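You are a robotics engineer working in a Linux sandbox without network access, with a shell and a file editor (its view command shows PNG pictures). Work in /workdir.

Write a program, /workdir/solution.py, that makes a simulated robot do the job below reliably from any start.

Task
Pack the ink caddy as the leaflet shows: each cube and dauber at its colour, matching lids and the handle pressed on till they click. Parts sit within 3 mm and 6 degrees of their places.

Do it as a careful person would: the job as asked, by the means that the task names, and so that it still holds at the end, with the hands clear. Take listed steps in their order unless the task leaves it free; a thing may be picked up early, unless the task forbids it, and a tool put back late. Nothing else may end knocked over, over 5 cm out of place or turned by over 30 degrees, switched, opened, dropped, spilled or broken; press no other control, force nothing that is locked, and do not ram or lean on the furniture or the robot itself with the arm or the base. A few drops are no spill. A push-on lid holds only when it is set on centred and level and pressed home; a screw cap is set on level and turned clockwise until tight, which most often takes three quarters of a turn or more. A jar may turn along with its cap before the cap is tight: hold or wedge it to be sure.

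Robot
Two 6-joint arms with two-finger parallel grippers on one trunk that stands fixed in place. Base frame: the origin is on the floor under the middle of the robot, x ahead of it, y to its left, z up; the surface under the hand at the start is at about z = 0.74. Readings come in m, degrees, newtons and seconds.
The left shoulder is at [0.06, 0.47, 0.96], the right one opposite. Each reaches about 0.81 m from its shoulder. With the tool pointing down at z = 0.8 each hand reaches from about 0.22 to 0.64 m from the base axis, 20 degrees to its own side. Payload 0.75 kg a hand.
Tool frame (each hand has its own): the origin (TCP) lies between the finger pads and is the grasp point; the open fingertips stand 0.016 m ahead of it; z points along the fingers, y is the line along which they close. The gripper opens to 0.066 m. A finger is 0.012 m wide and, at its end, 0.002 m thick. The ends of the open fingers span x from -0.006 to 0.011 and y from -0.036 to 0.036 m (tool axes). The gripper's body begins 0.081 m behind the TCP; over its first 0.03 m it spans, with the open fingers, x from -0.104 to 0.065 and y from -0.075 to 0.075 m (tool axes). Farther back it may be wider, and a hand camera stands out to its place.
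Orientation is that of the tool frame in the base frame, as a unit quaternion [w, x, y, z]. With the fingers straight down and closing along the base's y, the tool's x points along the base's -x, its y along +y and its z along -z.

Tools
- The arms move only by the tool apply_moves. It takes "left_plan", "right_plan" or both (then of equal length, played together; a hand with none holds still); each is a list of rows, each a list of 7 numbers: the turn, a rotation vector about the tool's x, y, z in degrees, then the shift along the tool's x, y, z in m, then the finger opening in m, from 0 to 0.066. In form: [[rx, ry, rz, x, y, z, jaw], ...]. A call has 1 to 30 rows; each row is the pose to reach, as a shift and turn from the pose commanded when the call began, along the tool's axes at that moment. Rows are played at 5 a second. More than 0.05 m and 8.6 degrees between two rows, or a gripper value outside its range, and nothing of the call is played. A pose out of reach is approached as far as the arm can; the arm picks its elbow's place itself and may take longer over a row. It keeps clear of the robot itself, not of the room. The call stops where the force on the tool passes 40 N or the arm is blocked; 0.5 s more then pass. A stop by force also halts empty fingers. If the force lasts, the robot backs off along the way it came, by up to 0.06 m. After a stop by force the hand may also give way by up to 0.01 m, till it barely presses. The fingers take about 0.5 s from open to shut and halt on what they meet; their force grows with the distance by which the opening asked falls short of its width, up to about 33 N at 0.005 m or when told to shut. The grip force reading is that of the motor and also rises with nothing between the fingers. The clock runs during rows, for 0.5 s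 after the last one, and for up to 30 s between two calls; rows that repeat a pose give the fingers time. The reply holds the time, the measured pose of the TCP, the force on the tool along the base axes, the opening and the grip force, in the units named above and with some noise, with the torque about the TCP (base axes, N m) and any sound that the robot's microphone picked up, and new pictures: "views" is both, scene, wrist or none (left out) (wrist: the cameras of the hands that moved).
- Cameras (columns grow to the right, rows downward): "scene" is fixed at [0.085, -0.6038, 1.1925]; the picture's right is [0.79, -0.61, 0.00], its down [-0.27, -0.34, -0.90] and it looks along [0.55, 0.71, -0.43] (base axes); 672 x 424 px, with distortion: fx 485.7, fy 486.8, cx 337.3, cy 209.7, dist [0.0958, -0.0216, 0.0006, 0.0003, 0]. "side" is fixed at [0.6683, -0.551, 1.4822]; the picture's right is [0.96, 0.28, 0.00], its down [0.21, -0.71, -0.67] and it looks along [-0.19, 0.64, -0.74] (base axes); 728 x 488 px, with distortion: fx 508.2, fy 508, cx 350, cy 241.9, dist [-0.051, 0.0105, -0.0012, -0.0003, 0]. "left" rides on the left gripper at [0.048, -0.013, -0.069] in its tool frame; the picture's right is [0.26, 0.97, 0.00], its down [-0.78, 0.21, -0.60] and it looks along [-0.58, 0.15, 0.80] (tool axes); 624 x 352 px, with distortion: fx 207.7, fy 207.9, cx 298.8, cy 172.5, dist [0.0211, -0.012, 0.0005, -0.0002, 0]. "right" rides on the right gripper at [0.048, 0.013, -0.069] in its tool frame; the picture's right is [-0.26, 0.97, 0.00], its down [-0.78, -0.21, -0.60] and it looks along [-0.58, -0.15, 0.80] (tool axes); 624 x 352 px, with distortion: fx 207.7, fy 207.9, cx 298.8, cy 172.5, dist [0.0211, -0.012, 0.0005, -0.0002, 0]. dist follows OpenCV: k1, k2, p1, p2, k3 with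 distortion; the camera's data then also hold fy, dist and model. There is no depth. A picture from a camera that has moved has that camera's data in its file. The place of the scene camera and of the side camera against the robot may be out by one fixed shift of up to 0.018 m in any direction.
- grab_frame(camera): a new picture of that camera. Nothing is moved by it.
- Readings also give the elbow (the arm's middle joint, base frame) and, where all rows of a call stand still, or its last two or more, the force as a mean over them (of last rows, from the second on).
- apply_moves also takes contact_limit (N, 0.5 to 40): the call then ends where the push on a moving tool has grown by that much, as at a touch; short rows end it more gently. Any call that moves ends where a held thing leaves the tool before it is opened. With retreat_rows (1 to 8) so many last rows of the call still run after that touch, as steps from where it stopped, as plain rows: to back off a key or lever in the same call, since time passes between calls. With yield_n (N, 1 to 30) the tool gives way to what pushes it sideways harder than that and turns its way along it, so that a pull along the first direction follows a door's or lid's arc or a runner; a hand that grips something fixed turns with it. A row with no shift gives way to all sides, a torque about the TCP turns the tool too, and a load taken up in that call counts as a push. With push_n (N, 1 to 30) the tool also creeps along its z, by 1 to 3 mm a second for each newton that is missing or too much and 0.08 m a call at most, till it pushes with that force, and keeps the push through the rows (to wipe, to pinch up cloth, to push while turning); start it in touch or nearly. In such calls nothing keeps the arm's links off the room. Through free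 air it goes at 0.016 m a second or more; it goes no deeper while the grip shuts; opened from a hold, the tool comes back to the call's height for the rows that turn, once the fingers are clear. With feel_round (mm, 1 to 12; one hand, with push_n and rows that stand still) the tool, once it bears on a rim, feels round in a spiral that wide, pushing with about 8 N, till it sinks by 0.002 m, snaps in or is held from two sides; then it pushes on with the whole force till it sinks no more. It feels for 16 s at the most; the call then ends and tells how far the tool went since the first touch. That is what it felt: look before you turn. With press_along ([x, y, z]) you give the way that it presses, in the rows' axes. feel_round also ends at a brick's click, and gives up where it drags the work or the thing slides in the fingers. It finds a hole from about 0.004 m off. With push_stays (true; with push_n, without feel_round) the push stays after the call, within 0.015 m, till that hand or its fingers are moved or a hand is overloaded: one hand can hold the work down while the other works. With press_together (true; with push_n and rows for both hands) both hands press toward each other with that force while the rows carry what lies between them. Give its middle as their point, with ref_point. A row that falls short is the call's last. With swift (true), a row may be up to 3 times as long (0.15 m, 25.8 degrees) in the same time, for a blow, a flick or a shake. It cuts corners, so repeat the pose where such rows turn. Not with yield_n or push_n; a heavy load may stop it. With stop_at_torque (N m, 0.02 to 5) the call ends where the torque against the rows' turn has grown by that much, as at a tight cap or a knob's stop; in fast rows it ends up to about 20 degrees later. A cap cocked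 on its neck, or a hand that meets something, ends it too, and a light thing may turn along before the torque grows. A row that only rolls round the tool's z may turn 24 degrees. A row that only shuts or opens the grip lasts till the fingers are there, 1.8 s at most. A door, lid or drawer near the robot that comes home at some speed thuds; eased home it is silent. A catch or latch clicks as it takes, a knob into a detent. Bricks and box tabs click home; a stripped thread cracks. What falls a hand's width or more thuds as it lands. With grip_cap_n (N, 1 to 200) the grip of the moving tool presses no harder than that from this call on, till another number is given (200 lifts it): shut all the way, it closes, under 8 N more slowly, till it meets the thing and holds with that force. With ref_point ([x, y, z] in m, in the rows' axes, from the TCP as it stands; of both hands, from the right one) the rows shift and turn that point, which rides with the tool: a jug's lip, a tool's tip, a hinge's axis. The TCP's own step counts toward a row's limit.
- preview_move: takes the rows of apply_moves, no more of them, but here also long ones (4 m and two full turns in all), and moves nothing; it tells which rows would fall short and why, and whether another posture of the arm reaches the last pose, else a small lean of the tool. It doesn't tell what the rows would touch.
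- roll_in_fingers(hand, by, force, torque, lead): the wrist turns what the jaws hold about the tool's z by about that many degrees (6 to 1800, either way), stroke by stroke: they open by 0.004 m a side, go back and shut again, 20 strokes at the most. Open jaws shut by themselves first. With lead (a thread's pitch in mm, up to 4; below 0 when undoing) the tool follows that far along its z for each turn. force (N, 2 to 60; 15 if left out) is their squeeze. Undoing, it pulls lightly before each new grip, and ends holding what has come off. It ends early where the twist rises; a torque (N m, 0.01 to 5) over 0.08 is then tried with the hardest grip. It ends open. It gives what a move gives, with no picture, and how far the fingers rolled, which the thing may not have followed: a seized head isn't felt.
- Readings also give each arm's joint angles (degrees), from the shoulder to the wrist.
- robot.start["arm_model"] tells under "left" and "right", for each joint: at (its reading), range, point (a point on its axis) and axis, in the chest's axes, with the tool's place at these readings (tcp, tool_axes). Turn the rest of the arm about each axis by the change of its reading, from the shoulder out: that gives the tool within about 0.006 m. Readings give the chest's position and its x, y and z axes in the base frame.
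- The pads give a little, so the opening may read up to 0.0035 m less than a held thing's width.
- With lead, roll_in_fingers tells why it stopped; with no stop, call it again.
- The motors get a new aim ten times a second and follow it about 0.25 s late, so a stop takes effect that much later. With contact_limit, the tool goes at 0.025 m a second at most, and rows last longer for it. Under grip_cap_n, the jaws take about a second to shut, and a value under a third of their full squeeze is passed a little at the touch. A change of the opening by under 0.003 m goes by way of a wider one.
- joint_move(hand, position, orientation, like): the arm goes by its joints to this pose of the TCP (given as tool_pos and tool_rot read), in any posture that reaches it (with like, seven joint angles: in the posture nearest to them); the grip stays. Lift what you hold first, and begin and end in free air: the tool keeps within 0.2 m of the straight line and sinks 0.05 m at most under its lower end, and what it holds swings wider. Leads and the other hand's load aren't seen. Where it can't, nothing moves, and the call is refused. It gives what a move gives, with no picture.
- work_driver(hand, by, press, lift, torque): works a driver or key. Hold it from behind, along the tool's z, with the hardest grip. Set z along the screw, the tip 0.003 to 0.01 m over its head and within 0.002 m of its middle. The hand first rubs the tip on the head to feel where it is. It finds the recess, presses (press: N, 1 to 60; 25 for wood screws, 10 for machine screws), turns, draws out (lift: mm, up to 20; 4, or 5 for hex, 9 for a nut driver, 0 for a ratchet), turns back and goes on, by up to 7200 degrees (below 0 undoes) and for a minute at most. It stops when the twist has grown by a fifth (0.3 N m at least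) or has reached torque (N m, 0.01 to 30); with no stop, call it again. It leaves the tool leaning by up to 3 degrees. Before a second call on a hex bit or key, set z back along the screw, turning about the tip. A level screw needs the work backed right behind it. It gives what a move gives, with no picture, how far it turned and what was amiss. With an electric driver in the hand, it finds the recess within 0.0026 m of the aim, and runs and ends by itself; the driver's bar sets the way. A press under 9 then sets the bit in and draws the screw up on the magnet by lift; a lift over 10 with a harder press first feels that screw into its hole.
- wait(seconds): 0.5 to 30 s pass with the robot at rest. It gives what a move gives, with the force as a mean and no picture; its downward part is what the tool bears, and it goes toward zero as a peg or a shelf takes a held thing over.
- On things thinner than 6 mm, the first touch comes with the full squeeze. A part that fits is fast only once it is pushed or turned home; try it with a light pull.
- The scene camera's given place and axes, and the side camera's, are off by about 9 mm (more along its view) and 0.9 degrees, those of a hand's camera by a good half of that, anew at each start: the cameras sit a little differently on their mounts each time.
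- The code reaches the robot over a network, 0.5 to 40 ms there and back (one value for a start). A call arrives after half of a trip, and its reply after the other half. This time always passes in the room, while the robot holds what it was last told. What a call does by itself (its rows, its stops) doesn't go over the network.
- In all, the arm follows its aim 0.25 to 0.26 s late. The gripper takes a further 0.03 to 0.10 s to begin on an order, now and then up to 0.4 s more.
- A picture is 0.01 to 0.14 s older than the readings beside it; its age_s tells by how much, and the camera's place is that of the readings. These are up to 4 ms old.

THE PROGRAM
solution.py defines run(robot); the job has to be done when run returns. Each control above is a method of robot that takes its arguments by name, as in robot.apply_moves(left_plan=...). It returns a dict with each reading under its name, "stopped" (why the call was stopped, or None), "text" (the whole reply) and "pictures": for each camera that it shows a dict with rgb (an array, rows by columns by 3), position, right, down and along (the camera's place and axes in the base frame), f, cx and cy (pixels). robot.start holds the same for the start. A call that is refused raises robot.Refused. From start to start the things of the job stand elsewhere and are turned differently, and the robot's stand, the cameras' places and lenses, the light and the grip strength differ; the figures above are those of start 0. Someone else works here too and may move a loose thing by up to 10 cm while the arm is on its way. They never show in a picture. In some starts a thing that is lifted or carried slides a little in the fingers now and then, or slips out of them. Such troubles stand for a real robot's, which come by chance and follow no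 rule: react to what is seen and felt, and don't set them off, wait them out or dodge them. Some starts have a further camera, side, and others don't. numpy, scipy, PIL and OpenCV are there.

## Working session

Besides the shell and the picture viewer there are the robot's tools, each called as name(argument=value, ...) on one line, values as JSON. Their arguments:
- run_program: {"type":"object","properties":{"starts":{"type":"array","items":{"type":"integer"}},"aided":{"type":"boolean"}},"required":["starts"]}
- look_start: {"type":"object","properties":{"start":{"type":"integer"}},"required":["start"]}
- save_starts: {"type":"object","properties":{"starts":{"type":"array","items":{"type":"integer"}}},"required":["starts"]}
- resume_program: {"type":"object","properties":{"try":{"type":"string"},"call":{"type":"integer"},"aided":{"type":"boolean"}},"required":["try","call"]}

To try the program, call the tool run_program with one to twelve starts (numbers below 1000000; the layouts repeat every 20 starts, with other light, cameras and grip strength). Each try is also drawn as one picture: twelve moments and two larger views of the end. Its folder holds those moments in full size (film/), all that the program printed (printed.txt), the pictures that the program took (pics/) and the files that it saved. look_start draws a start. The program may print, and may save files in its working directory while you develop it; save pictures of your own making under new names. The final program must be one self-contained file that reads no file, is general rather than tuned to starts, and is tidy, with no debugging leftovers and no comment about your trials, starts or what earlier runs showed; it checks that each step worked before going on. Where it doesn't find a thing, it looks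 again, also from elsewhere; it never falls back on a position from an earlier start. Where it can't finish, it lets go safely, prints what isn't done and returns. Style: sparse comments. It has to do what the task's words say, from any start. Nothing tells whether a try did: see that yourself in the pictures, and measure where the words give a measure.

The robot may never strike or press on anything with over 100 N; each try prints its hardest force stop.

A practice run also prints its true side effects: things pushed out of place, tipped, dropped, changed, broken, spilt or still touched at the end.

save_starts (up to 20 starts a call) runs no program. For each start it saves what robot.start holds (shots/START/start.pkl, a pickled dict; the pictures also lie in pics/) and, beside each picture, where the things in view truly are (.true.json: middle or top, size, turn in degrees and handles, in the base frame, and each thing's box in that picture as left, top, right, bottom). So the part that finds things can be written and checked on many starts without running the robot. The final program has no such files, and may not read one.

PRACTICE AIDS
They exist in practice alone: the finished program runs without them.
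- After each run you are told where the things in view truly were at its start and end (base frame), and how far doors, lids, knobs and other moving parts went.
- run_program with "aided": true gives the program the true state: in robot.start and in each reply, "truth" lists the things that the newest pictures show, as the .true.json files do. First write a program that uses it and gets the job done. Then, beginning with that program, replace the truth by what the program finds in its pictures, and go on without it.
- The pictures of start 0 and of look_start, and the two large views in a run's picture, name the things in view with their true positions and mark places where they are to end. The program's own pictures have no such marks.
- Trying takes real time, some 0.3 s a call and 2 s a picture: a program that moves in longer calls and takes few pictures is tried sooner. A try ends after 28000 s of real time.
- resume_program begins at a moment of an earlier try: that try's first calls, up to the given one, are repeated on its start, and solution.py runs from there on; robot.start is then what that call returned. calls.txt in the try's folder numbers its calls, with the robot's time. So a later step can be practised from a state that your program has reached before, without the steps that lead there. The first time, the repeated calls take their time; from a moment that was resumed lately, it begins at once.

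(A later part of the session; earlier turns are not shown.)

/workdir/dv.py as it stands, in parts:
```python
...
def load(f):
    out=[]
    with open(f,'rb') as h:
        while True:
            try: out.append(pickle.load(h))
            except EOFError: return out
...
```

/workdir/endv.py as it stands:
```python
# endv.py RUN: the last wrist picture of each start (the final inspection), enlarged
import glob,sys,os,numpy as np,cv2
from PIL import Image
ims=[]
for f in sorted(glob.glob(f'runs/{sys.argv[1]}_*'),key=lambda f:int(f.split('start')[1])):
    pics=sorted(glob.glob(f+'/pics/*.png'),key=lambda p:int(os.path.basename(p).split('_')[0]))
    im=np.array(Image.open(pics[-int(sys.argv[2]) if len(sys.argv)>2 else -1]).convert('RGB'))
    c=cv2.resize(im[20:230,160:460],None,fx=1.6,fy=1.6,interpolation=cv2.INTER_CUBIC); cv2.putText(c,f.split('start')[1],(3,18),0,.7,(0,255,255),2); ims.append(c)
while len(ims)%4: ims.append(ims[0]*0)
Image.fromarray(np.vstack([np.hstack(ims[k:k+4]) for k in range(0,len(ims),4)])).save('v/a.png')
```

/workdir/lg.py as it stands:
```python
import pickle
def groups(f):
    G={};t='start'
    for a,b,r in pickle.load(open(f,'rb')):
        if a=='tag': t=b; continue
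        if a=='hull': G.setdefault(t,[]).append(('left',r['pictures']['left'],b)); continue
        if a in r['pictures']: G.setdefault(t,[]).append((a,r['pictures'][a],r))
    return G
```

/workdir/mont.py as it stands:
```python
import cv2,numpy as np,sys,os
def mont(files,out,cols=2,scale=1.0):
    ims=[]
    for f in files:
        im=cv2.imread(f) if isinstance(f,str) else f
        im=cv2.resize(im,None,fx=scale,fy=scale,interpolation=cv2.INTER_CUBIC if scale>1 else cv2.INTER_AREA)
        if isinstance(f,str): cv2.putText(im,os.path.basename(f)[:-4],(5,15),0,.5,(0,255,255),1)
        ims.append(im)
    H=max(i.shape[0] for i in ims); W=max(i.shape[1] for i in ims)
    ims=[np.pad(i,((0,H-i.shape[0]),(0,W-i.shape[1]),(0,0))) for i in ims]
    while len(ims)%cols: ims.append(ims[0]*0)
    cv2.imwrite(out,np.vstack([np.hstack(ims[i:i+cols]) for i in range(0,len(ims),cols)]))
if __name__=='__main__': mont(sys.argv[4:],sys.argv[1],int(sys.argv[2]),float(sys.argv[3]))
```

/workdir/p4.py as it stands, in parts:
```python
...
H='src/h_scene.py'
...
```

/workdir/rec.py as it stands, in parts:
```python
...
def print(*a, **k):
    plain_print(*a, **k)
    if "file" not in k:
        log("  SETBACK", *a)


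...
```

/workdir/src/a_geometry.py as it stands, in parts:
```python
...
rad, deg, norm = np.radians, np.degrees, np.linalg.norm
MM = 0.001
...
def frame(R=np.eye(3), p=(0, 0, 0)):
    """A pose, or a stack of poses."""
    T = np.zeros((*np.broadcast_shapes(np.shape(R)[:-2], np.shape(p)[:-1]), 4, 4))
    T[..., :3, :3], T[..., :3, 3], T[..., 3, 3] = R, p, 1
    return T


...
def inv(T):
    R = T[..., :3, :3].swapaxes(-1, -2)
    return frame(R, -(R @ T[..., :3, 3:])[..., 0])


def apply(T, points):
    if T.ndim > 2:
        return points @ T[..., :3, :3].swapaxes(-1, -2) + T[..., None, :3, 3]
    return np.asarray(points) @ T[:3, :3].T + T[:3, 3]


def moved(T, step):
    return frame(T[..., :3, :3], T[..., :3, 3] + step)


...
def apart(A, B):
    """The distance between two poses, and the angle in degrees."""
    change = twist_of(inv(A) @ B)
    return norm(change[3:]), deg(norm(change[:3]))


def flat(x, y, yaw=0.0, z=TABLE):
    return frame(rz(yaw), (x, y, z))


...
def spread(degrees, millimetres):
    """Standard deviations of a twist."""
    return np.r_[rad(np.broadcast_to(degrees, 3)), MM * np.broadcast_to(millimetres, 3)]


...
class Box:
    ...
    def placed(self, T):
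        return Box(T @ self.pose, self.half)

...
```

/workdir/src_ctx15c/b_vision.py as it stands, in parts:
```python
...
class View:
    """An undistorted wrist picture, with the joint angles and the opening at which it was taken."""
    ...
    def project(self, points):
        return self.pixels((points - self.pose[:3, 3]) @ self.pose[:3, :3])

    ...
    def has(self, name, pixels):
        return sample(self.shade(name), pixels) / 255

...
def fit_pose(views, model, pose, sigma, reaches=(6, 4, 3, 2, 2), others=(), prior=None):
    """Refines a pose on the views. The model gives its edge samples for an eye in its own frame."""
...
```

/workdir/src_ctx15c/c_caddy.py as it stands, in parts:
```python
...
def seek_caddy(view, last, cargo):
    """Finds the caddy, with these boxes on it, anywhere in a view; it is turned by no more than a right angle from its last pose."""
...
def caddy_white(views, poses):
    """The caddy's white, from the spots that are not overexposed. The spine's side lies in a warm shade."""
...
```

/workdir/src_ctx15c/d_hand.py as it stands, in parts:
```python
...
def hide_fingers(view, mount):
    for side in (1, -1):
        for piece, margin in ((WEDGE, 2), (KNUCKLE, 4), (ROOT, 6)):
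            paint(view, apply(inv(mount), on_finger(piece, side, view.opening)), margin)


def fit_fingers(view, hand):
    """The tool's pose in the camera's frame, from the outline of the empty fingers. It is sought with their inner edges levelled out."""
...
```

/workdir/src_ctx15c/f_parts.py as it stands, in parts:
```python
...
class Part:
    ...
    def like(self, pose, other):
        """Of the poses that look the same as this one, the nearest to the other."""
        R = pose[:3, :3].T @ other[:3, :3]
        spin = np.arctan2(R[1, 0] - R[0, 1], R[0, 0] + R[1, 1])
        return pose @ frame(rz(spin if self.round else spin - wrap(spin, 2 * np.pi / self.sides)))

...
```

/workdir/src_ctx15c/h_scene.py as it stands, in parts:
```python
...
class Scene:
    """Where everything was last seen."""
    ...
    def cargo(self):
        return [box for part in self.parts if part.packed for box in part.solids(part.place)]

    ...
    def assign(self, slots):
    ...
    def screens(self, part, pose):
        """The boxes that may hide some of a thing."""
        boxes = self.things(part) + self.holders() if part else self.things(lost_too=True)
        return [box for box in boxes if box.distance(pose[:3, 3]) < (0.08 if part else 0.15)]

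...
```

run_program(starts=[140,141,142,143,144,145,146,147,148,149,150,151])

```text
start 140: the program ran to its end; ended at 1111 s after 593 calls; force stops 0; side effects: none; picture: runs/041_start140/film.png
truly, at the start (base frame, m): weighted ink caddy middle [0.518, 0.055, 0.756], turned -90.0 degrees; red ink cube middle [0.41, 0.31, 0.755], turned 129.0 degrees; red dauber middle [0.763, 0.341, 0.764], turned -71.0 degrees; orange ink cube middle [0.523, 0.382, 0.759], turned -88.0 degrees; orange dauber middle [0.59, 0.271, 0.773], turned -88.0 degrees; yellow ink cube middle [0.454, 0.207, 0.759], turned -1.0 degrees; yellow dauber middle [0.588, 0.351, 0.773], turned -88.0 degrees; green ink cube middle [0.493, 0.267, 0.759], turned -20.0 degrees; green dauber middle [0.643, 0.206, 0.753], turned 134.0 degrees; blue ink cube middle [0.524, 0.33, 0.759], turned -88.0 degrees; blue dauber middle [0.604, 0.504, 0.764], turned 123.0 degrees; purple ink cube middle [0.408, 0.457, 0.756], turned 43.0 degrees; purple dauber middle [0.639, 0.35, 0.748], turned -84.0 degrees; red lid middle [0.515, -0.271, 0.754], turned 75.0 degrees; orange lid middle [0.428, -0.295, 0.752], turned -80.0 degrees; yellow lid middle [0.578, -0.083, 0.752], turned -153.0 degrees
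truly, at the end (base frame, m): weighted ink caddy middle [0.51, 0.048, 0.756], turned -89.0 degrees; red ink cube middle [0.56, 0.105, 0.764], turned -179.0 degrees; red dauber middle [0.524, 0.105, 0.784], turned 5.0 degrees; orange ink cube middle [0.561, 0.049, 0.764], turned 1.0 degrees; orange dauber middle [0.525, 0.049, 0.784], turned -133.0 degrees; yellow ink cube middle [0.562, -0.007, 0.764], turned 0.0 degrees; yellow dauber middle [0.526, -0.007, 0.784], turned -135.0 degrees; green ink cube middle [0.458, 0.103, 0.764], turned 1.0 degrees; green dauber middle [0.494, 0.105, 0.784], turned -100.0 degrees; blue ink cube middle [0.46, 0.048, 0.764], turned -89.0 degrees; blue dauber middle [0.495, 0.049, 0.784], turned 124.0 degrees; purple ink cube middle [0.459, -0.009, 0.764], turned 1.0 degrees; purple dauber middle [0.496, -0.008, 0.784], turned 102.0 degrees; red lid middle [0.56, 0.105, 0.774], turned 91.0 degrees; orange lid middle [0.561, 0.049, 0.774], turned 92.0 degrees; yellow lid middle [0.562, -0.007, 0.774], turned -179.0 degrees
purple cube, it is not as it seemed
The caddy is packed.

start 141: the program ran to its end; ended at 981 s after 541 calls; force stops 0; side effects: none; picture: runs/041_start141/film.png
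truly, at the start (base frame, m): weighted ink caddy middle [0.544, 0.035, 0.756], turned 175.0 degrees; red ink cube middle [0.468, 0.312, 0.759], turned -90.0 degrees; red dauber middle [0.607, 0.466, 0.748], turned 1.0 degrees; orange ink cube middle [0.531, 0.416, 0.759], turned 114.0 degrees; orange dauber middle [0.596, 0.252, 0.773], turned -90.0 degrees; yellow ink cube middle [0.504, 0.176, 0.757], turned -166.0 degrees; yellow dauber middle [0.596, 0.332, 0.773], turned -90.0 degrees; green ink cube middle [0.532, 0.24, 0.759], turned -90.0 degrees; green dauber middle [0.651, 0.28, 0.764], turned 127.0 degrees; blue ink cube middle [0.529, 0.3, 0.759], turned -103.0 degrees; blue dauber middle [0.691, 0.37, 0.764], turned 116.0 degrees; purple ink cube middle [0.423, 0.42, 0.756], turned 17.0 degrees; purple dauber middle [0.73, 0.312, 0.764], turned -131.0 degrees; red lid middle [0.557, -0.31, 0.754], turned -94.0 degrees; orange lid middle [0.28, -0.251, 0.745], turned 109.0 degrees; yellow lid middle [0.571, -0.137, 0.754], turned -23.0 degrees
truly, at the end (base frame, m): weighted ink caddy middle [0.531, 0.031, 0.756], turned 176.0 degrees; red ink cube middle [0.584, -0.024, 0.764], turned 176.0 degrees; red dauber middle [0.585, 0.013, 0.784], turned -101.0 degrees; orange ink cube middle [0.527, -0.02, 0.764], turned -4.0 degrees; orange dauber middle [0.53, 0.016, 0.784], turned -156.0 degrees; yellow ink cube middle [0.471, -0.015, 0.764], turned 176.0 degrees; yellow dauber middle [0.474, 0.02, 0.784], turned -170.0 degrees; green ink cube middle [0.591, 0.078, 0.764], turned 176.0 degrees; green dauber middle [0.587, 0.043, 0.784], turned 47.0 degrees; blue ink cube middle [0.535, 0.083, 0.764], turned 176.0 degrees; blue dauber middle [0.532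, 0.047, 0.784], turned 38.0 degrees; purple ink cube middle [0.478, 0.086, 0.764], turned -94.0 degrees; purple dauber middle [0.476, 0.051, 0.784], turned 134.0 degrees; red lid middle [0.584, -0.024, 0.774], turned -4.0 degrees; orange lid middle [0.527, -0.02, 0.774], turned 176.0 degrees; yellow lid middle [0.471, -0.015, 0.774], turned 86.0 degrees
red dauber, the fingers don't get round it
The caddy is packed.

start 142: the program ran to its end; ended at 1012 s after 555 calls; force stops 0; side effects: none; picture: runs/041_start142/film.png
truly, at the start (base frame, m): weighted ink caddy middle [0.519, 0.04, 0.756], turned -86.0 degrees; red ink cube middle [0.442, 0.333, 0.759], turned 67.0 degrees; red dauber middle [0.657, 0.409, 0.764], turned 117.0 degrees; orange ink cube middle [0.499, 0.436, 0.759], turned 75.0 degrees; orange dauber middle [0.584, 0.176, 0.748], turned 180.0 degrees; yellow ink cube middle [0.426, 0.256, 0.756], turned -179.0 degrees; yellow dauber middle [0.572, 0.358, 0.773], turned 10.0 degrees; green ink cube middle [0.534, 0.258, 0.759], turned -90.0 degrees; green dauber middle [0.62, 0.207, 0.773], turned 100.0 degrees; blue ink cube middle [0.526, 0.359, 0.759], turned -74.0 degrees; blue dauber middle [0.598, 0.43, 0.773], turned -90.0 degrees; purple ink cube middle [0.416, 0.439, 0.754], turned -81.0 degrees; purple dauber middle [0.598, 0.31, 0.773], turned -90.0 degrees; red lid middle [0.546, -0.305, 0.754], turned -88.0 degrees; orange lid middle [0.45, -0.355, 0.753], turned 147.0 degrees; yellow lid middle [0.559, -0.127, 0.754], turned 40.0 degrees
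truly, at the end (base frame, m): weighted ink caddy middle [0.513, 0.036, 0.756], turned -85.0 degrees; red ink cube middle [0.559, 0.095, 0.764], turned 95.0 degrees; red dauber middle [0.523, 0.093, 0.784], turned 62.0 degrees; orange ink cube middle [0.564, 0.039, 0.764], turned 95.0 degrees; orange dauber middle [0.528, 0.037, 0.784], turned -76.0 degrees; yellow ink cube middle [0.569, -0.016, 0.764], turned 5.0 degrees; yellow dauber middle [0.533, -0.019, 0.784], turned -30.0 degrees; green ink cube middle [0.458, 0.088, 0.764], turned -85.0 degrees; green dauber middle [0.493, 0.091, 0.784], turned 120.0 degrees; blue ink cube middle [0.463, 0.031, 0.764], turned -85.0 degrees; blue dauber middle [0.497, 0.035, 0.784], turned -85.0 degrees; purple ink cube middle [0.467, -0.024, 0.764], turned -85.0 degrees; purple dauber middle [0.502, -0.021, 0.784], turned -85.0 degrees; red lid middle [0.559, 0.095, 0.774], turned -86.0 degrees; orange lid middle [0.564, 0.039, 0.774], turned -85.0 degrees; yellow lid middle [0.569, -0.016, 0.774], turned 5.0 degrees
orange dauber, the fingers don't get round it
purple dauber, things are not as they were last seen
The caddy is packed.

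start 143: the program ran to its end; ended at 1001 s after 563 calls; force stops 0; side effects: none; picture: runs/041_start143/film.png
truly, at the start (base frame, m): weighted ink caddy middle [0.498, 0.048, 0.756], turned 171.0 degrees; red ink cube middle [0.412, 0.304, 0.75], turned 0.0 degrees; red dauber middle [0.598, 0.39, 0.773], turned -90.0 degrees; orange ink cube middle [0.553, 0.411, 0.759], turned -19.0 degrees; orange dauber middle [0.645, 0.211, 0.764], turned -17.0 degrees; yellow ink cube middle [0.41, 0.235, 0.75], turned -36.0 degrees; yellow dauber middle [0.659, 0.292, 0.764], turned 58.0 degrees; green ink cube middle [0.517, 0.222, 0.759], turned -104.0 degrees; green dauber middle [0.646, 0.254, 0.764], turned -5.0 degrees; blue ink cube middle [0.497, 0.347, 0.759], turned -46.0 degrees; blue dauber middle [0.653, 0.444, 0.748], turned -93.0 degrees; purple ink cube middle [0.411, 0.389, 0.75], turned -159.0 degrees; purple dauber middle [0.569, 0.324, 0.773], turned 124.0 degrees; red lid middle [0.534, -0.292, 0.754], turned -90.0 degrees; orange lid middle [0.49, -0.354, 0.753], turned -35.0 degrees; yellow lid middle [0.549, -0.128, 0.754], turned 139.0 degrees
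truly, at the end (base frame, m): weighted ink caddy middle [0.488, 0.043, 0.756], turned 172.0 degrees; red ink cube middle [0.536, -0.017, 0.764], turned -98.0 degrees; red dauber middle [0.541, 0.02, 0.784], turned -145.0 degrees; orange ink cube middle [0.482, -0.007, 0.764], turned -98.0 degrees; orange dauber middle [0.486, 0.028, 0.784], turned -87.0 degrees; yellow ink cube middle [0.425, 0.0, 0.764], turned -98.0 degrees; yellow dauber middle [0.43, 0.036, 0.784], turned -12.0 degrees; green ink cube middle [0.551, 0.084, 0.764], turned 172.0 degrees; green dauber middle [0.545, 0.05, 0.784], turned -74.0 degrees; blue ink cube middle [0.495, 0.093, 0.764], turned -98.0 degrees; blue dauber middle [0.49, 0.058, 0.784], turned 76.0 degrees; purple ink cube middle [0.44, 0.1, 0.764], turned 172.0 degrees; purple dauber middle [0.435, 0.066, 0.784], turned 39.0 degrees; red lid middle [0.536, -0.017, 0.774], turned -9.0 degrees; orange lid middle [0.482, -0.007, 0.774], turned -8.0 degrees; yellow lid middle [0.425, 0.0, 0.774], turned -98.0 degrees
purple cube, it is not as it seemed
The caddy is packed.

start 144: the program ran to its end; ended at 958 s after 522 calls; force stops 0; side effects: none; picture: runs/041_start144/film.png
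truly, at the start (base frame, m): weighted ink caddy middle [0.539, 0.048, 0.756], turned 164.0 degrees; red ink cube middle [0.463, 0.306, 0.759], turned -102.0 degrees; red dauber middle [0.598, 0.39, 0.773], turned -90.0 degrees; orange ink cube middle [0.515, 0.457, 0.759], turned -66.0 degrees; orange dauber middle [0.598, 0.27, 0.773], turned -90.0 degrees; yellow ink cube middle [0.406, 0.201, 0.75], turned 38.0 degrees; yellow dauber middle [0.652, 0.378, 0.764], turned -168.0 degrees; green ink cube middle [0.521, 0.276, 0.759], turned -155.0 degrees; green dauber middle [0.646, 0.227, 0.764], turned -46.0 degrees; blue ink cube middle [0.534, 0.33, 0.759], turned -90.0 degrees; blue dauber middle [0.571, 0.486, 0.748], turned -1.0 degrees; purple ink cube middle [0.417, 0.411, 0.755], turned 39.0 degrees; purple dauber middle [0.651, 0.281, 0.764], turned 164.0 degrees; red lid middle [0.548, -0.349, 0.754], turned -94.0 degrees; orange lid middle [0.405, -0.324, 0.745], turned -96.0 degrees; yellow lid middle [0.572, -0.202, 0.754], turned -154.0 degrees
truly, at the end (base frame, m): weighted ink caddy middle [0.528, 0.043, 0.756], turned 164.0 degrees; red ink cube middle [0.567, -0.022, 0.764], turned 164.0 degrees; red dauber middle [0.578, 0.012, 0.784], turned -152.0 degrees; orange ink cube middle [0.514, -0.007, 0.764], turned 164.0 degrees; orange dauber middle [0.524, 0.028, 0.784], turned -168.0 degrees; yellow ink cube middle [0.46, 0.009, 0.764], turned -16.0 degrees; yellow dauber middle [0.471, 0.043, 0.784], turned 116.0 degrees; green ink cube middle [0.596, 0.076, 0.764], turned 164.0 degrees; green dauber middle [0.586, 0.042, 0.784], turned -122.0 degrees; blue ink cube middle [0.542, 0.091, 0.764], turned 164.0 degrees; blue dauber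 middle [0.532, 0.058, 0.784], turned -117.0 degrees; purple ink cube middle [0.489, 0.107, 0.764], turned -106.0 degrees; purple dauber middle [0.478, 0.073, 0.784], turned 73.0 degrees; red lid middle [0.567, -0.022, 0.774], turned -16.0 degrees; orange lid middle [0.514, -0.007, 0.774], turned -16.0 degrees; yellow lid middle [0.46, 0.009, 0.774], turned -106.0 degrees
The caddy is packed.

start 145: the program ran to its end; ended at 967 s after 538 calls; force stops 0; side effects: none; picture: runs/041_start145/film.png
truly, at the start (base frame, m): weighted ink caddy middle [0.507, 0.002, 0.756], turned -89.0 degrees; red ink cube middle [0.473, 0.256, 0.759], turned -20.0 degrees; red dauber middle [0.598, 0.34, 0.773], turned -90.0 degrees; orange ink cube middle [0.544, 0.341, 0.759], turned -47.0 degrees; orange dauber middle [0.621, 0.136, 0.764], turned -150.0 degrees; yellow ink cube middle [0.362, 0.175, 0.75], turned 138.0 degrees; yellow dauber middle [0.598, 0.3, 0.773], turned -90.0 degrees; green ink cube middle [0.509, 0.154, 0.759], turned 70.0 degrees; green dauber middle [0.575, 0.153, 0.773], turned 57.0 degrees; blue ink cube middle [0.534, 0.28, 0.759], turned -90.0 degrees; blue dauber middle [0.564, 0.406, 0.773], turned -28.0 degrees; purple ink cube middle [0.419, 0.357, 0.755], turned -167.0 degrees; purple dauber middle [0.65, 0.227, 0.748], turned -91.0 degrees; red lid middle [0.536, -0.338, 0.754], turned -96.0 degrees; orange lid middle [0.385, -0.327, 0.745], turned 26.0 degrees; yellow lid middle [0.55, -0.148, 0.754], turned 88.0 degrees
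truly, at the end (base frame, m): weighted ink caddy middle [0.496, -0.002, 0.756], turned -89.0 degrees; red ink cube middle [0.546, 0.054, 0.764], turned 1.0 degrees; red dauber middle [0.509, 0.055, 0.784], turned -73.0 degrees; orange ink cube middle [0.547, -0.001, 0.764], turned 1.0 degrees; orange dauber middle [0.511, -0.002, 0.784], turned -177.0 degrees; yellow ink cube middle [0.547, -0.058, 0.764], turned -179.0 degrees; yellow dauber middle [0.512, -0.058, 0.784], turned -134.0 degrees; green ink cube middle [0.444, 0.053, 0.764], turned 91.0 degrees; green dauber middle [0.48, 0.054, 0.784], turned 87.0 degrees; blue ink cube middle [0.446, -0.004, 0.764], turned -89.0 degrees; blue dauber middle [0.48, -0.002, 0.784], turned -11.0 degrees; purple ink cube middle [0.445, -0.06, 0.764], turned -179.0 degrees; purple dauber middle [0.482, -0.059, 0.784], turned 135.0 degrees; red lid middle [0.546, 0.054, 0.774], turned -89.0 degrees; orange lid middle [0.547, -0.001, 0.774], turned 0.0 degrees; yellow lid middle [0.547, -0.058, 0.774], turned 91.0 degrees
The caddy is packed.

start 146: the program ran to its end; ended at 897 s after 491 calls; force stops 0; side effects: none; picture: runs/041_start146/film.png
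truly, at the start (base frame, m): weighted ink caddy middle [0.51, -0.006, 0.756], turned 16.0 degrees; red ink cube middle [0.47, 0.28, 0.759], turned -90.0 degrees; red dauber middle [0.654, 0.356, 0.764], turned -16.0 degrees; orange ink cube middle [0.561, 0.385, 0.759], turned -106.0 degrees; orange dauber middle [0.598, 0.22, 0.773], turned -90.0 degrees; yellow ink cube middle [0.436, 0.228, 0.759], turned 141.0 degrees; yellow dauber middle [0.598, 0.3, 0.773], turned -90.0 degrees; green ink cube middle [0.534, 0.208, 0.759], turned -90.0 degrees; green dauber middle [0.65, 0.163, 0.764], turned -1.0 degrees; blue ink cube middle [0.534, 0.28, 0.759], turned -90.0 degrees; blue dauber middle [0.659, 0.495, 0.764], turned -32.0 degrees; purple ink cube middle [0.451, 0.419, 0.756], turned -48.0 degrees; purple dauber middle [0.656, 0.306, 0.764], turned 123.0 degrees; red lid middle [0.552, -0.388, 0.754], turned -140.0 degrees; orange lid middle [0.47, -0.366, 0.754], turned 87.0 degrees; yellow lid middle [0.551, -0.206, 0.754], turned -92.0 degrees
truly, at the end (base frame, m): weighted ink caddy middle [0.501, -0.001, 0.756], turned 16.0 degrees; red ink cube middle [0.432, 0.032, 0.764], turned -164.0 degrees; red dauber middle [0.442, -0.002, 0.784], turned -75.0 degrees; orange ink cube middle [0.487, 0.049, 0.764], turned -164.0 degrees; orange dauber middle [0.497, 0.014, 0.784], turned -135.0 degrees; yellow ink cube middle [0.54, 0.062, 0.764], turned 106.0 degrees; yellow dauber middle [0.55, 0.029, 0.784], turned -150.0 degrees; green ink cube middle [0.461, -0.065, 0.764], turned -164.0 degrees; green dauber middle [0.45, -0.031, 0.784], turned -44.0 degrees; blue ink cube middle [0.514, -0.051, 0.764], turned -164.0 degrees; blue dauber middle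 [0.504, -0.015, 0.784], turned -106.0 degrees; purple ink cube middle [0.568, -0.035, 0.764], turned -164.0 degrees; purple dauber middle [0.558, 0.0, 0.784], turned 64.0 degrees; red lid middle [0.432, 0.032, 0.774], turned -75.0 degrees; orange lid middle [0.487, 0.049, 0.774], turned -164.0 degrees; yellow lid middle [0.54, 0.062, 0.774], turned 15.0 degrees
yellow cube, things are not as they were last seen
purple cube, things are not as they were last seen
The caddy is packed.

start 147: the program ran to its end; ended at 1087 s after 603 calls; force stops 0; side effects: none; picture: runs/041_start147/film.png
truly, at the start (base frame, m): weighted ink caddy middle [0.531, 0.058, 0.756], turned 85.0 degrees; red ink cube middle [0.405, 0.346, 0.75], turned 150.0 degrees; red dauber middle [0.65, 0.375, 0.748], turned -90.0 degrees; orange ink cube middle [0.533, 0.45, 0.759], turned 82.0 degrees; orange dauber middle [0.563, 0.267, 0.773], turned 122.0 degrees; yellow ink cube middle [0.402, 0.253, 0.75], turned 115.0 degrees; yellow dauber middle [0.647, 0.3, 0.764], turned 159.0 degrees; green ink cube middle [0.506, 0.211, 0.759], turned 1.0 degrees; green dauber middle [0.655, 0.234, 0.748], turned 96.0 degrees; blue ink cube middle [0.534, 0.33, 0.759], turned -90.0 degrees; blue dauber middle [0.599, 0.483, 0.764], turned -125.0 degrees; purple ink cube middle [0.472, 0.432, 0.759], turned -62.0 degrees; purple dauber middle [0.598, 0.31, 0.773], turned -90.0 degrees; red lid middle [0.491, -0.389, 0.745], turned 145.0 degrees; orange lid middle [0.424, -0.314, 0.751], turned 147.0 degrees; yellow lid middle [0.543, -0.144, 0.754], turned -92.0 degrees
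truly, at the end (base frame, m): weighted ink caddy middle [0.509, 0.047, 0.756], turned 80.0 degrees; red ink cube middle [0.448, 0.0, 0.764], turned 170.0 degrees; red dauber middle [0.484, -0.005, 0.784], turned 5.0 degrees; orange ink cube middle [0.458, 0.055, 0.764], turned 80.0 degrees; orange dauber middle [0.493, 0.05, 0.784], turned 97.0 degrees; yellow ink cube middle [0.468, 0.11, 0.764], turned 170.0 degrees; yellow dauber middle [0.503, 0.105, 0.784], turned 135.0 degrees; green ink cube middle [0.549, -0.018, 0.764], turned -10.0 degrees; green dauber middle [0.513, -0.011, 0.784], turned 22.0 degrees; blue ink cube middle [0.559, 0.038, 0.764], turned -100.0 degrees; blue dauber middle [0.523, 0.045, 0.784], turned -134.0 degrees; purple ink cube middle [0.568, 0.093, 0.764], turned -100.0 degrees; purple dauber middle [0.532, 0.099, 0.784], turned -84.0 degrees; red lid middle [0.448, 0.0, 0.774], turned 170.0 degrees; orange lid middle [0.458, 0.055, 0.774], turned 170.0 degrees; yellow lid middle [0.468, 0.11, 0.774], turned -100.0 degrees
The caddy is packed.

start 148: the program ran to its end; ended at 999 s after 549 calls; force stops 0; side effects: none; picture: runs/041_start148/film.png
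truly, at the start (base frame, m): weighted ink caddy middle [0.486, 0.037, 0.756], turned 5.0 degrees; red ink cube middle [0.417, 0.304, 0.756], turned 76.0 degrees; red dauber middle [0.716, 0.387, 0.764], turned 136.0 degrees; orange ink cube middle [0.523, 0.392, 0.759], turned -89.0 degrees; orange dauber middle [0.59, 0.261, 0.773], turned -89.0 degrees; yellow ink cube middle [0.415, 0.227, 0.755], turned -4.0 degrees; yellow dauber middle [0.654, 0.353, 0.764], turned -54.0 degrees; green ink cube middle [0.483, 0.177, 0.756], turned -144.0 degrees; green dauber middle [0.644, 0.21, 0.748], turned -89.0 degrees; blue ink cube middle [0.536, 0.294, 0.759], turned 62.0 degrees; blue dauber middle [0.703, 0.315, 0.764], turned -3.0 degrees; purple ink cube middle [0.439, 0.363, 0.759], turned 113.0 degrees; purple dauber middle [0.589, 0.301, 0.773], turned -89.0 degrees; red lid middle [0.586, -0.311, 0.754], turned 8.0 degrees; orange lid middle [0.508, -0.327, 0.754], turned 47.0 degrees; yellow lid middle [0.519, -0.13, 0.754], turned 3.0 degrees
truly, at the end (base frame, m): weighted ink caddy middle [0.472, 0.035, 0.756], turned 5.0 degrees; red ink cube middle [0.412, 0.081, 0.764], turned 5.0 degrees; red dauber middle [0.415, 0.045, 0.784], turned 51.0 degrees; orange ink cube middle [0.467, 0.085, 0.764], turned -175.0 degrees; orange dauber middle [0.47, 0.049, 0.784], turned -175.0 degrees; yellow ink cube middle [0.523, 0.09, 0.764], turned -85.0 degrees; yellow dauber middle [0.526, 0.054, 0.784], turned -124.0 degrees; green ink cube middle [0.421, -0.021, 0.764], turned -175.0 degrees; green dauber middle [0.418, 0.016, 0.784], turned -4.0 degrees; blue ink cube middle [0.476, -0.016, 0.764], turned 5.0 degrees; blue dauber middle [0.473, 0.02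, 0.784], turned -73.0 degrees; purple ink cube middle [0.532, -0.011, 0.764], turned 5.0 degrees; purple dauber middle [0.528, 0.025, 0.784], turned -159.0 degrees; red lid middle [0.412, 0.081, 0.774], turned 95.0 degrees; orange lid middle [0.467, 0.085, 0.774], turned 95.0 degrees; yellow lid middle [0.523, 0.09, 0.774], turned 95.0 degrees
red dauber, the fingers don't get round it
The caddy is packed.

start 149: the program ran to its end; ended at 909 s after 500 calls; force stops 0; side effects: none; picture: runs/041_start149/film.png
truly, at the start (base frame, m): weighted ink caddy middle [0.513, 0.035, 0.756], turned -88.0 degrees; red ink cube middle [0.349, 0.342, 0.75], turned 2.0 degrees; red dauber middle [0.598, 0.39, 0.773], turned -90.0 degrees; orange ink cube middle [0.55, 0.443, 0.759], turned 2.0 degrees; orange dauber middle [0.595, 0.185, 0.764], turned 75.0 degrees; yellow ink cube middle [0.408, 0.229, 0.75], turned -19.0 degrees; yellow dauber middle [0.598, 0.35, 0.773], turned -90.0 degrees; green ink cube middle [0.534, 0.258, 0.759], turned -90.0 degrees; green dauber middle [0.598, 0.23, 0.773], turned -90.0 degrees; blue ink cube middle [0.534, 0.342, 0.759], turned -21.0 degrees; blue dauber middle [0.659, 0.327, 0.764], turned -82.0 degrees; purple ink cube middle [0.488, 0.428, 0.759], turned 40.0 degrees; purple dauber middle [0.62, 0.291, 0.773], turned 80.0 degrees; red lid middle [0.554, -0.355, 0.753], turned 148.0 degrees; orange lid middle [0.282, -0.194, 0.745], turned -157.0 degrees; yellow lid middle [0.554, -0.132, 0.754], turned 109.0 degrees
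truly, at the end (base frame, m): weighted ink caddy middle [0.508, 0.033, 0.756], turned -87.0 degrees; red ink cube middle [0.555, 0.091, 0.764], turned 3.0 degrees; red dauber middle [0.52, 0.09, 0.784], turned -132.0 degrees; orange ink cube middle [0.559, 0.036, 0.764], turned 3.0 degrees; orange dauber middle [0.523, 0.034, 0.784], turned 20.0 degrees; yellow ink cube middle [0.562, -0.021, 0.764], turned 3.0 degrees; yellow dauber middle [0.525, -0.022, 0.784], turned -134.0 degrees; green ink cube middle [0.454, 0.086, 0.764], turned -87.0 degrees; green dauber middle [0.489, 0.089, 0.784], turned -73.0 degrees; blue ink cube middle [0.458, 0.03, 0.764], turned 3.0 degrees; blue dauber middle [0.492, 0.033, 0.784], turned -79.0 degrees; purple ink cube middle [0.46, -0.025, 0.764], turned 3.0 degrees; purple dauber middle [0.495, -0.023, 0.784], turned 98.0 degrees; red lid middle [0.555, 0.091, 0.774], turned -177.0 degrees; orange lid middle [0.559, 0.036, 0.774], turned 92.0 degrees; yellow lid middle [0.562, -0.021, 0.774], turned 93.0 degrees
The caddy is packed.

start 150: the program ran to its end; ended at 1034 s after 560 calls; force stops 0; side effects: none; picture: runs/041_start150/film.png
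truly, at the start (base frame, m): weighted ink caddy middle [0.485, 0.001, 0.756], turned 114.0 degrees; red ink cube middle [0.436, 0.289, 0.759], turned -15.0 degrees; red dauber middle [0.563, 0.399, 0.773], turned -155.0 degrees; orange ink cube middle [0.509, 0.376, 0.759], turned -141.0 degrees; orange dauber middle [0.654, 0.186, 0.764], turned 7.0 degrees; yellow ink cube middle [0.401, 0.2, 0.75], turned -17.0 degrees; yellow dauber middle [0.598, 0.3, 0.773], turned -90.0 degrees; green ink cube middle [0.516, 0.167, 0.759], turned 2.0 degrees; green dauber middle [0.598, 0.18, 0.773], turned -90.0 degrees; blue ink cube middle [0.545, 0.259, 0.759], turned -27.0 degrees; blue dauber middle [0.651, 0.397, 0.764], turned 130.0 degrees; purple ink cube middle [0.428, 0.417, 0.756], turned -158.0 degrees; purple dauber middle [0.651, 0.252, 0.748], turned 91.0 degrees; red lid middle [0.498, -0.462, 0.745], turned 69.0 degrees; orange lid middle [0.42, -0.374, 0.751], turned -45.0 degrees; yellow lid middle [0.534, -0.198, 0.754], turned -90.0 degrees
truly, at the end (base frame, m): weighted ink caddy middle [0.477, -0.008, 0.756], turned 114.0 degrees; red ink cube middle [0.453, -0.08, 0.764], turned 24.0 degrees; red dauber middle [0.486, -0.065, 0.784], turned 155.0 degrees; orange ink cube middle [0.431, -0.028, 0.764], turned -156.0 degrees; orange dauber middle [0.463, -0.014, 0.784], turned -57.0 degrees; yellow ink cube middle [0.408, 0.022, 0.764], turned -156.0 degrees; yellow dauber middle [0.441, 0.038, 0.784], turned -158.0 degrees; green ink cube middle [0.546, -0.039, 0.764], turned -66.0 degrees; green dauber middle [0.513, -0.053, 0.784], turned -173.0 degrees; blue ink cube middle [0.524, 0.012, 0.764], turned 24.0 degrees; blue dauber middle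 [0.491, -0.002, 0.784], turned 168.0 degrees; purple ink cube middle [0.502, 0.065, 0.764], turned -66.0 degrees; purple dauber middle [0.468, 0.05, 0.784], turned 105.0 degrees; red lid middle [0.453, -0.08, 0.774], turned 113.0 degrees; orange lid middle [0.431, -0.028, 0.774], turned -66.0 degrees; yellow lid middle [0.408, 0.022, 0.774], turned 114.0 degrees
The caddy is packed.

start 151: the program ran to its end; ended at 1053 s after 575 calls; force stops 0; side effects: none; picture: runs/041_start151/film.png
truly, at the start (base frame, m): weighted ink caddy middle [0.486, 0.059, 0.756], turned 16.0 degrees; red ink cube middle [0.47, 0.33, 0.759], turned -90.0 degrees; red dauber middle [0.653, 0.439, 0.748], turned 91.0 degrees; orange ink cube middle [0.545, 0.392, 0.759], turned 34.0 degrees; orange dauber middle [0.651, 0.292, 0.748], turned -89.0 degrees; yellow ink cube middle [0.413, 0.243, 0.75], turned -166.0 degrees; yellow dauber middle [0.708, 0.338, 0.764], turned -116.0 degrees; green ink cube middle [0.497, 0.208, 0.759], turned 103.0 degrees; green dauber middle [0.644, 0.194, 0.764], turned 135.0 degrees; blue ink cube middle [0.553, 0.313, 0.759], turned -163.0 degrees; blue dauber middle [0.644, 0.377, 0.764], turned 164.0 degrees; purple ink cube middle [0.427, 0.391, 0.756], turned -103.0 degrees; purple dauber middle [0.598, 0.31, 0.773], turned -90.0 degrees; red lid middle [0.529, -0.273, 0.754], turned -65.0 degrees; orange lid middle [0.388, -0.235, 0.745], turned 82.0 degrees; yellow lid middle [0.531, -0.083, 0.752], turned 77.0 degrees
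truly, at the end (base frame, m): weighted ink caddy middle [0.479, 0.056, 0.756], turned 18.0 degrees; red ink cube middle [0.41, 0.087, 0.764], turned -162.0 degrees; red dauber middle [0.422, 0.054, 0.784], turned -5.0 degrees; orange ink cube middle [0.463, 0.105, 0.764], turned -72.0 degrees; orange dauber middle [0.474, 0.071, 0.784], turned 51.0 degrees; yellow ink cube middle [0.517, 0.121, 0.764], turned 108.0 degrees; yellow dauber middle [0.529, 0.088, 0.784], turned 174.0 degrees; green ink cube middle [0.441, -0.01, 0.764], turned 17.0 degrees; green dauber middle [0.43, 0.025, 0.784], turned 95.0 degrees; blue ink cube middle [0.494, 0.008, 0.764], turned 108.0 degrees; blue dauber middle [0.484, 0.043, 0.784], turned 102.0 degrees; purple ink cube middle [0.549, 0.024, 0.764], turned -73.0 degrees; purple dauber middle [0.538, 0.06, 0.784], turned -149.0 degrees; red lid middle [0.41, 0.087, 0.774], turned 18.0 degrees; orange lid middle [0.463, 0.105, 0.774], turned -162.0 degrees; yellow lid middle [0.517, 0.121, 0.774], turned 107.0 degrees
yellow cube, it is not as it seemed
The caddy is packed.
```

```bash
cd /workdir; cat > endm2.py <<'E'
# endm2.py RUN x,y,yaw ... : lids and handle against the caddy; 'end' = pictures after the slide, 'all' = those and the inspection before it
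from dv import *
from PIL import Image
import os
slots=dict(red=(-1,1),orange=(0,1),yellow=(1,1),green=(-1,-1),blue=(0,-1),purple=(1,-1))
for f,pose in zip(sorted(glob.glob(f'runs/{sys.argv[1]}_*'),key=lambda f:int(f.split('start')[1])),sys.argv[2:]):
    x,y,a=map(float,pose.split(',')); guess=flat(x*MM,y*MM,rad(a))
    pics=sorted(glob.glob(f+'/pics/*.png'),key=lambda p:int(os.path.basename(p).split('_')[0]))[-6:]
    sc=Scene(); sc.assign(slots); best={'end':{},'all':{}}
    for p in sc.parts: p.packed=True; p.lost=False
    for pic in pics:
        hand=pic.split('_')[-1][:-4]
        j=json.load(open(pic[:-4]+'.json')); j['rgb']=np.array(Image.open(pic).convert('RGB'))
        v=View(j,hand,None,.066); ff=fit_fingers(v,hand)
        if ff.share<.6: continue
        hide_fingers(v,inv(ff.pose)); v.pose=frame(np.c_[j['right'],j['down'],j['along']],j['position'])
        fit=seek_caddy(v,guess,sc.cargo())
        if fit.share<.6:
            for dx,dy in sorted(itertools.product(np.arange(-32,33,8)*MM,repeat=2),key=norm):
                g=moved(guess,(dx,dy,0)); fit=max(fit,fit_pose([v],caddy_edges,g,spread(4,12),(10,8,6,5,4,3,2,2),[b.placed(g) for b in sc.cargo()]),key=lambda f:f.count)
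                if fit.share>.68: break
        if fit.share<.5: continue
        cad=sc.caddy=fit_pose([v],caddy_edges,fit.pose,spread(4,12),(3,2,2),[b.placed(fit.pose) for b in sc.cargo()]).pose; v.white=caddy_white([v],[cad])
        for p in sc.parts: p.pose=cad@p.place
        for p in sc.lids+[sc.handle]:
            goal=cad@p.place; ft=p.fit([v],goal,goal,spread(2.5,2),sc.screens(p,goal))
            col=np.mean(v.has(p.shade,v.project(apply(goal,p.skin[None][:,:3]))))
            for key in ['all']+['end']*bool(norm((cad-guess)[:2,3])<.07):
                if ft.count*col>best[key].get(str(p),(0,))[0]: best[key][str(p)]=(ft.count*col,ft.share,*apart(goal,p.like(ft.pose,goal)))
    B=np.array([best['all'].get(str(p),(0,0,1,99)) for p in sc.lids]); H=best['end'].get('handle',(0,0,1,99))
    print(f.split('start')[1],'lids mm',B[:,2]*1e3,'deg max %.1f'%B[:,3].max(),'share min %.2f'%B[:,1].min(),'| handle after slide %.1f mm %.1f deg share %.2f'%(H[2]*1e3,H[3],H[1]),flush=True)
E
OMP_NUM_THREADS=1 python endm2.py 041 510,48,-89 531,31,176 513,36,-85 488,43,172 528,43,164 496,-2,-89 501,-1,16 509,47,80 472,35,5 508,33,-87 477,-8,114 479,56,18; python endv.py 041
```

```text
140 lids mm [0.7  0.39 0.99 0.65 0.37 1.15] deg max 1.1 share min 0.67 | handle after slide 1.0 mm 0.3 deg share 0.88
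141 lids mm [0.88 0.63 0.75 0.42 0.83 1.03] deg max 1.2 share min 0.63 | handle after slide 1.7 mm 0.2 deg share 0.73
142 lids mm [0.54 0.84 0.92 0.53 0.57 0.72] deg max 1.0 share min 0.70 | handle after slide 1.2 mm 0.4 deg share 0.90
143 lids mm [1.   1.56 0.83 0.65 0.72 0.52] deg max 1.2 share min 0.72 | handle after slide 1.9 mm 0.9 deg share 0.82
144 lids mm [0.74 0.88 1.2  0.64 1.12 0.99] deg max 1.1 share min 0.59 | handle after slide 1.7 mm 1.1 deg share 0.77
145 lids mm [0.36 0.79 0.84 0.63 0.78 0.66] deg max 1.5 share min 0.66 | handle after slide 0.8 mm 0.4 deg share 0.83
146 lids mm [0.98 0.78 0.85 0.54 0.63 0.77] deg max 1.0 share min 0.73 | handle after slide 1.5 mm 0.2 deg share 0.79
147 lids mm [0.48 0.66 0.91 0.14 1.01 0.75] deg max 1.2 share min 0.72 | handle after slide 0.9 mm 0.1 deg share 0.92
148 lids mm [0.74 0.8  0.66 0.38 0.73 0.42] deg max 0.8 share min 0.81 | handle after slide 0.7 mm 0.9 deg share 0.86
149 lids mm [0.85 0.46 0.58 0.94 0.58 1.21] deg max 0.9 share min 0.71 | handle after slide 1.6 mm 0.6 deg share 0.87
150 lids mm [0.95 0.47 1.12 1.17 0.52 0.71] deg max 0.9 share min 0.69 | handle after slide 0.9 mm 0.7 deg share 0.86
151 lids mm [0.97 0.41 0.6  0.86 0.9  0.27] deg max 1.2 share min 0.69 | handle after slide 0.5 mm 0.0 deg share 0.77
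```

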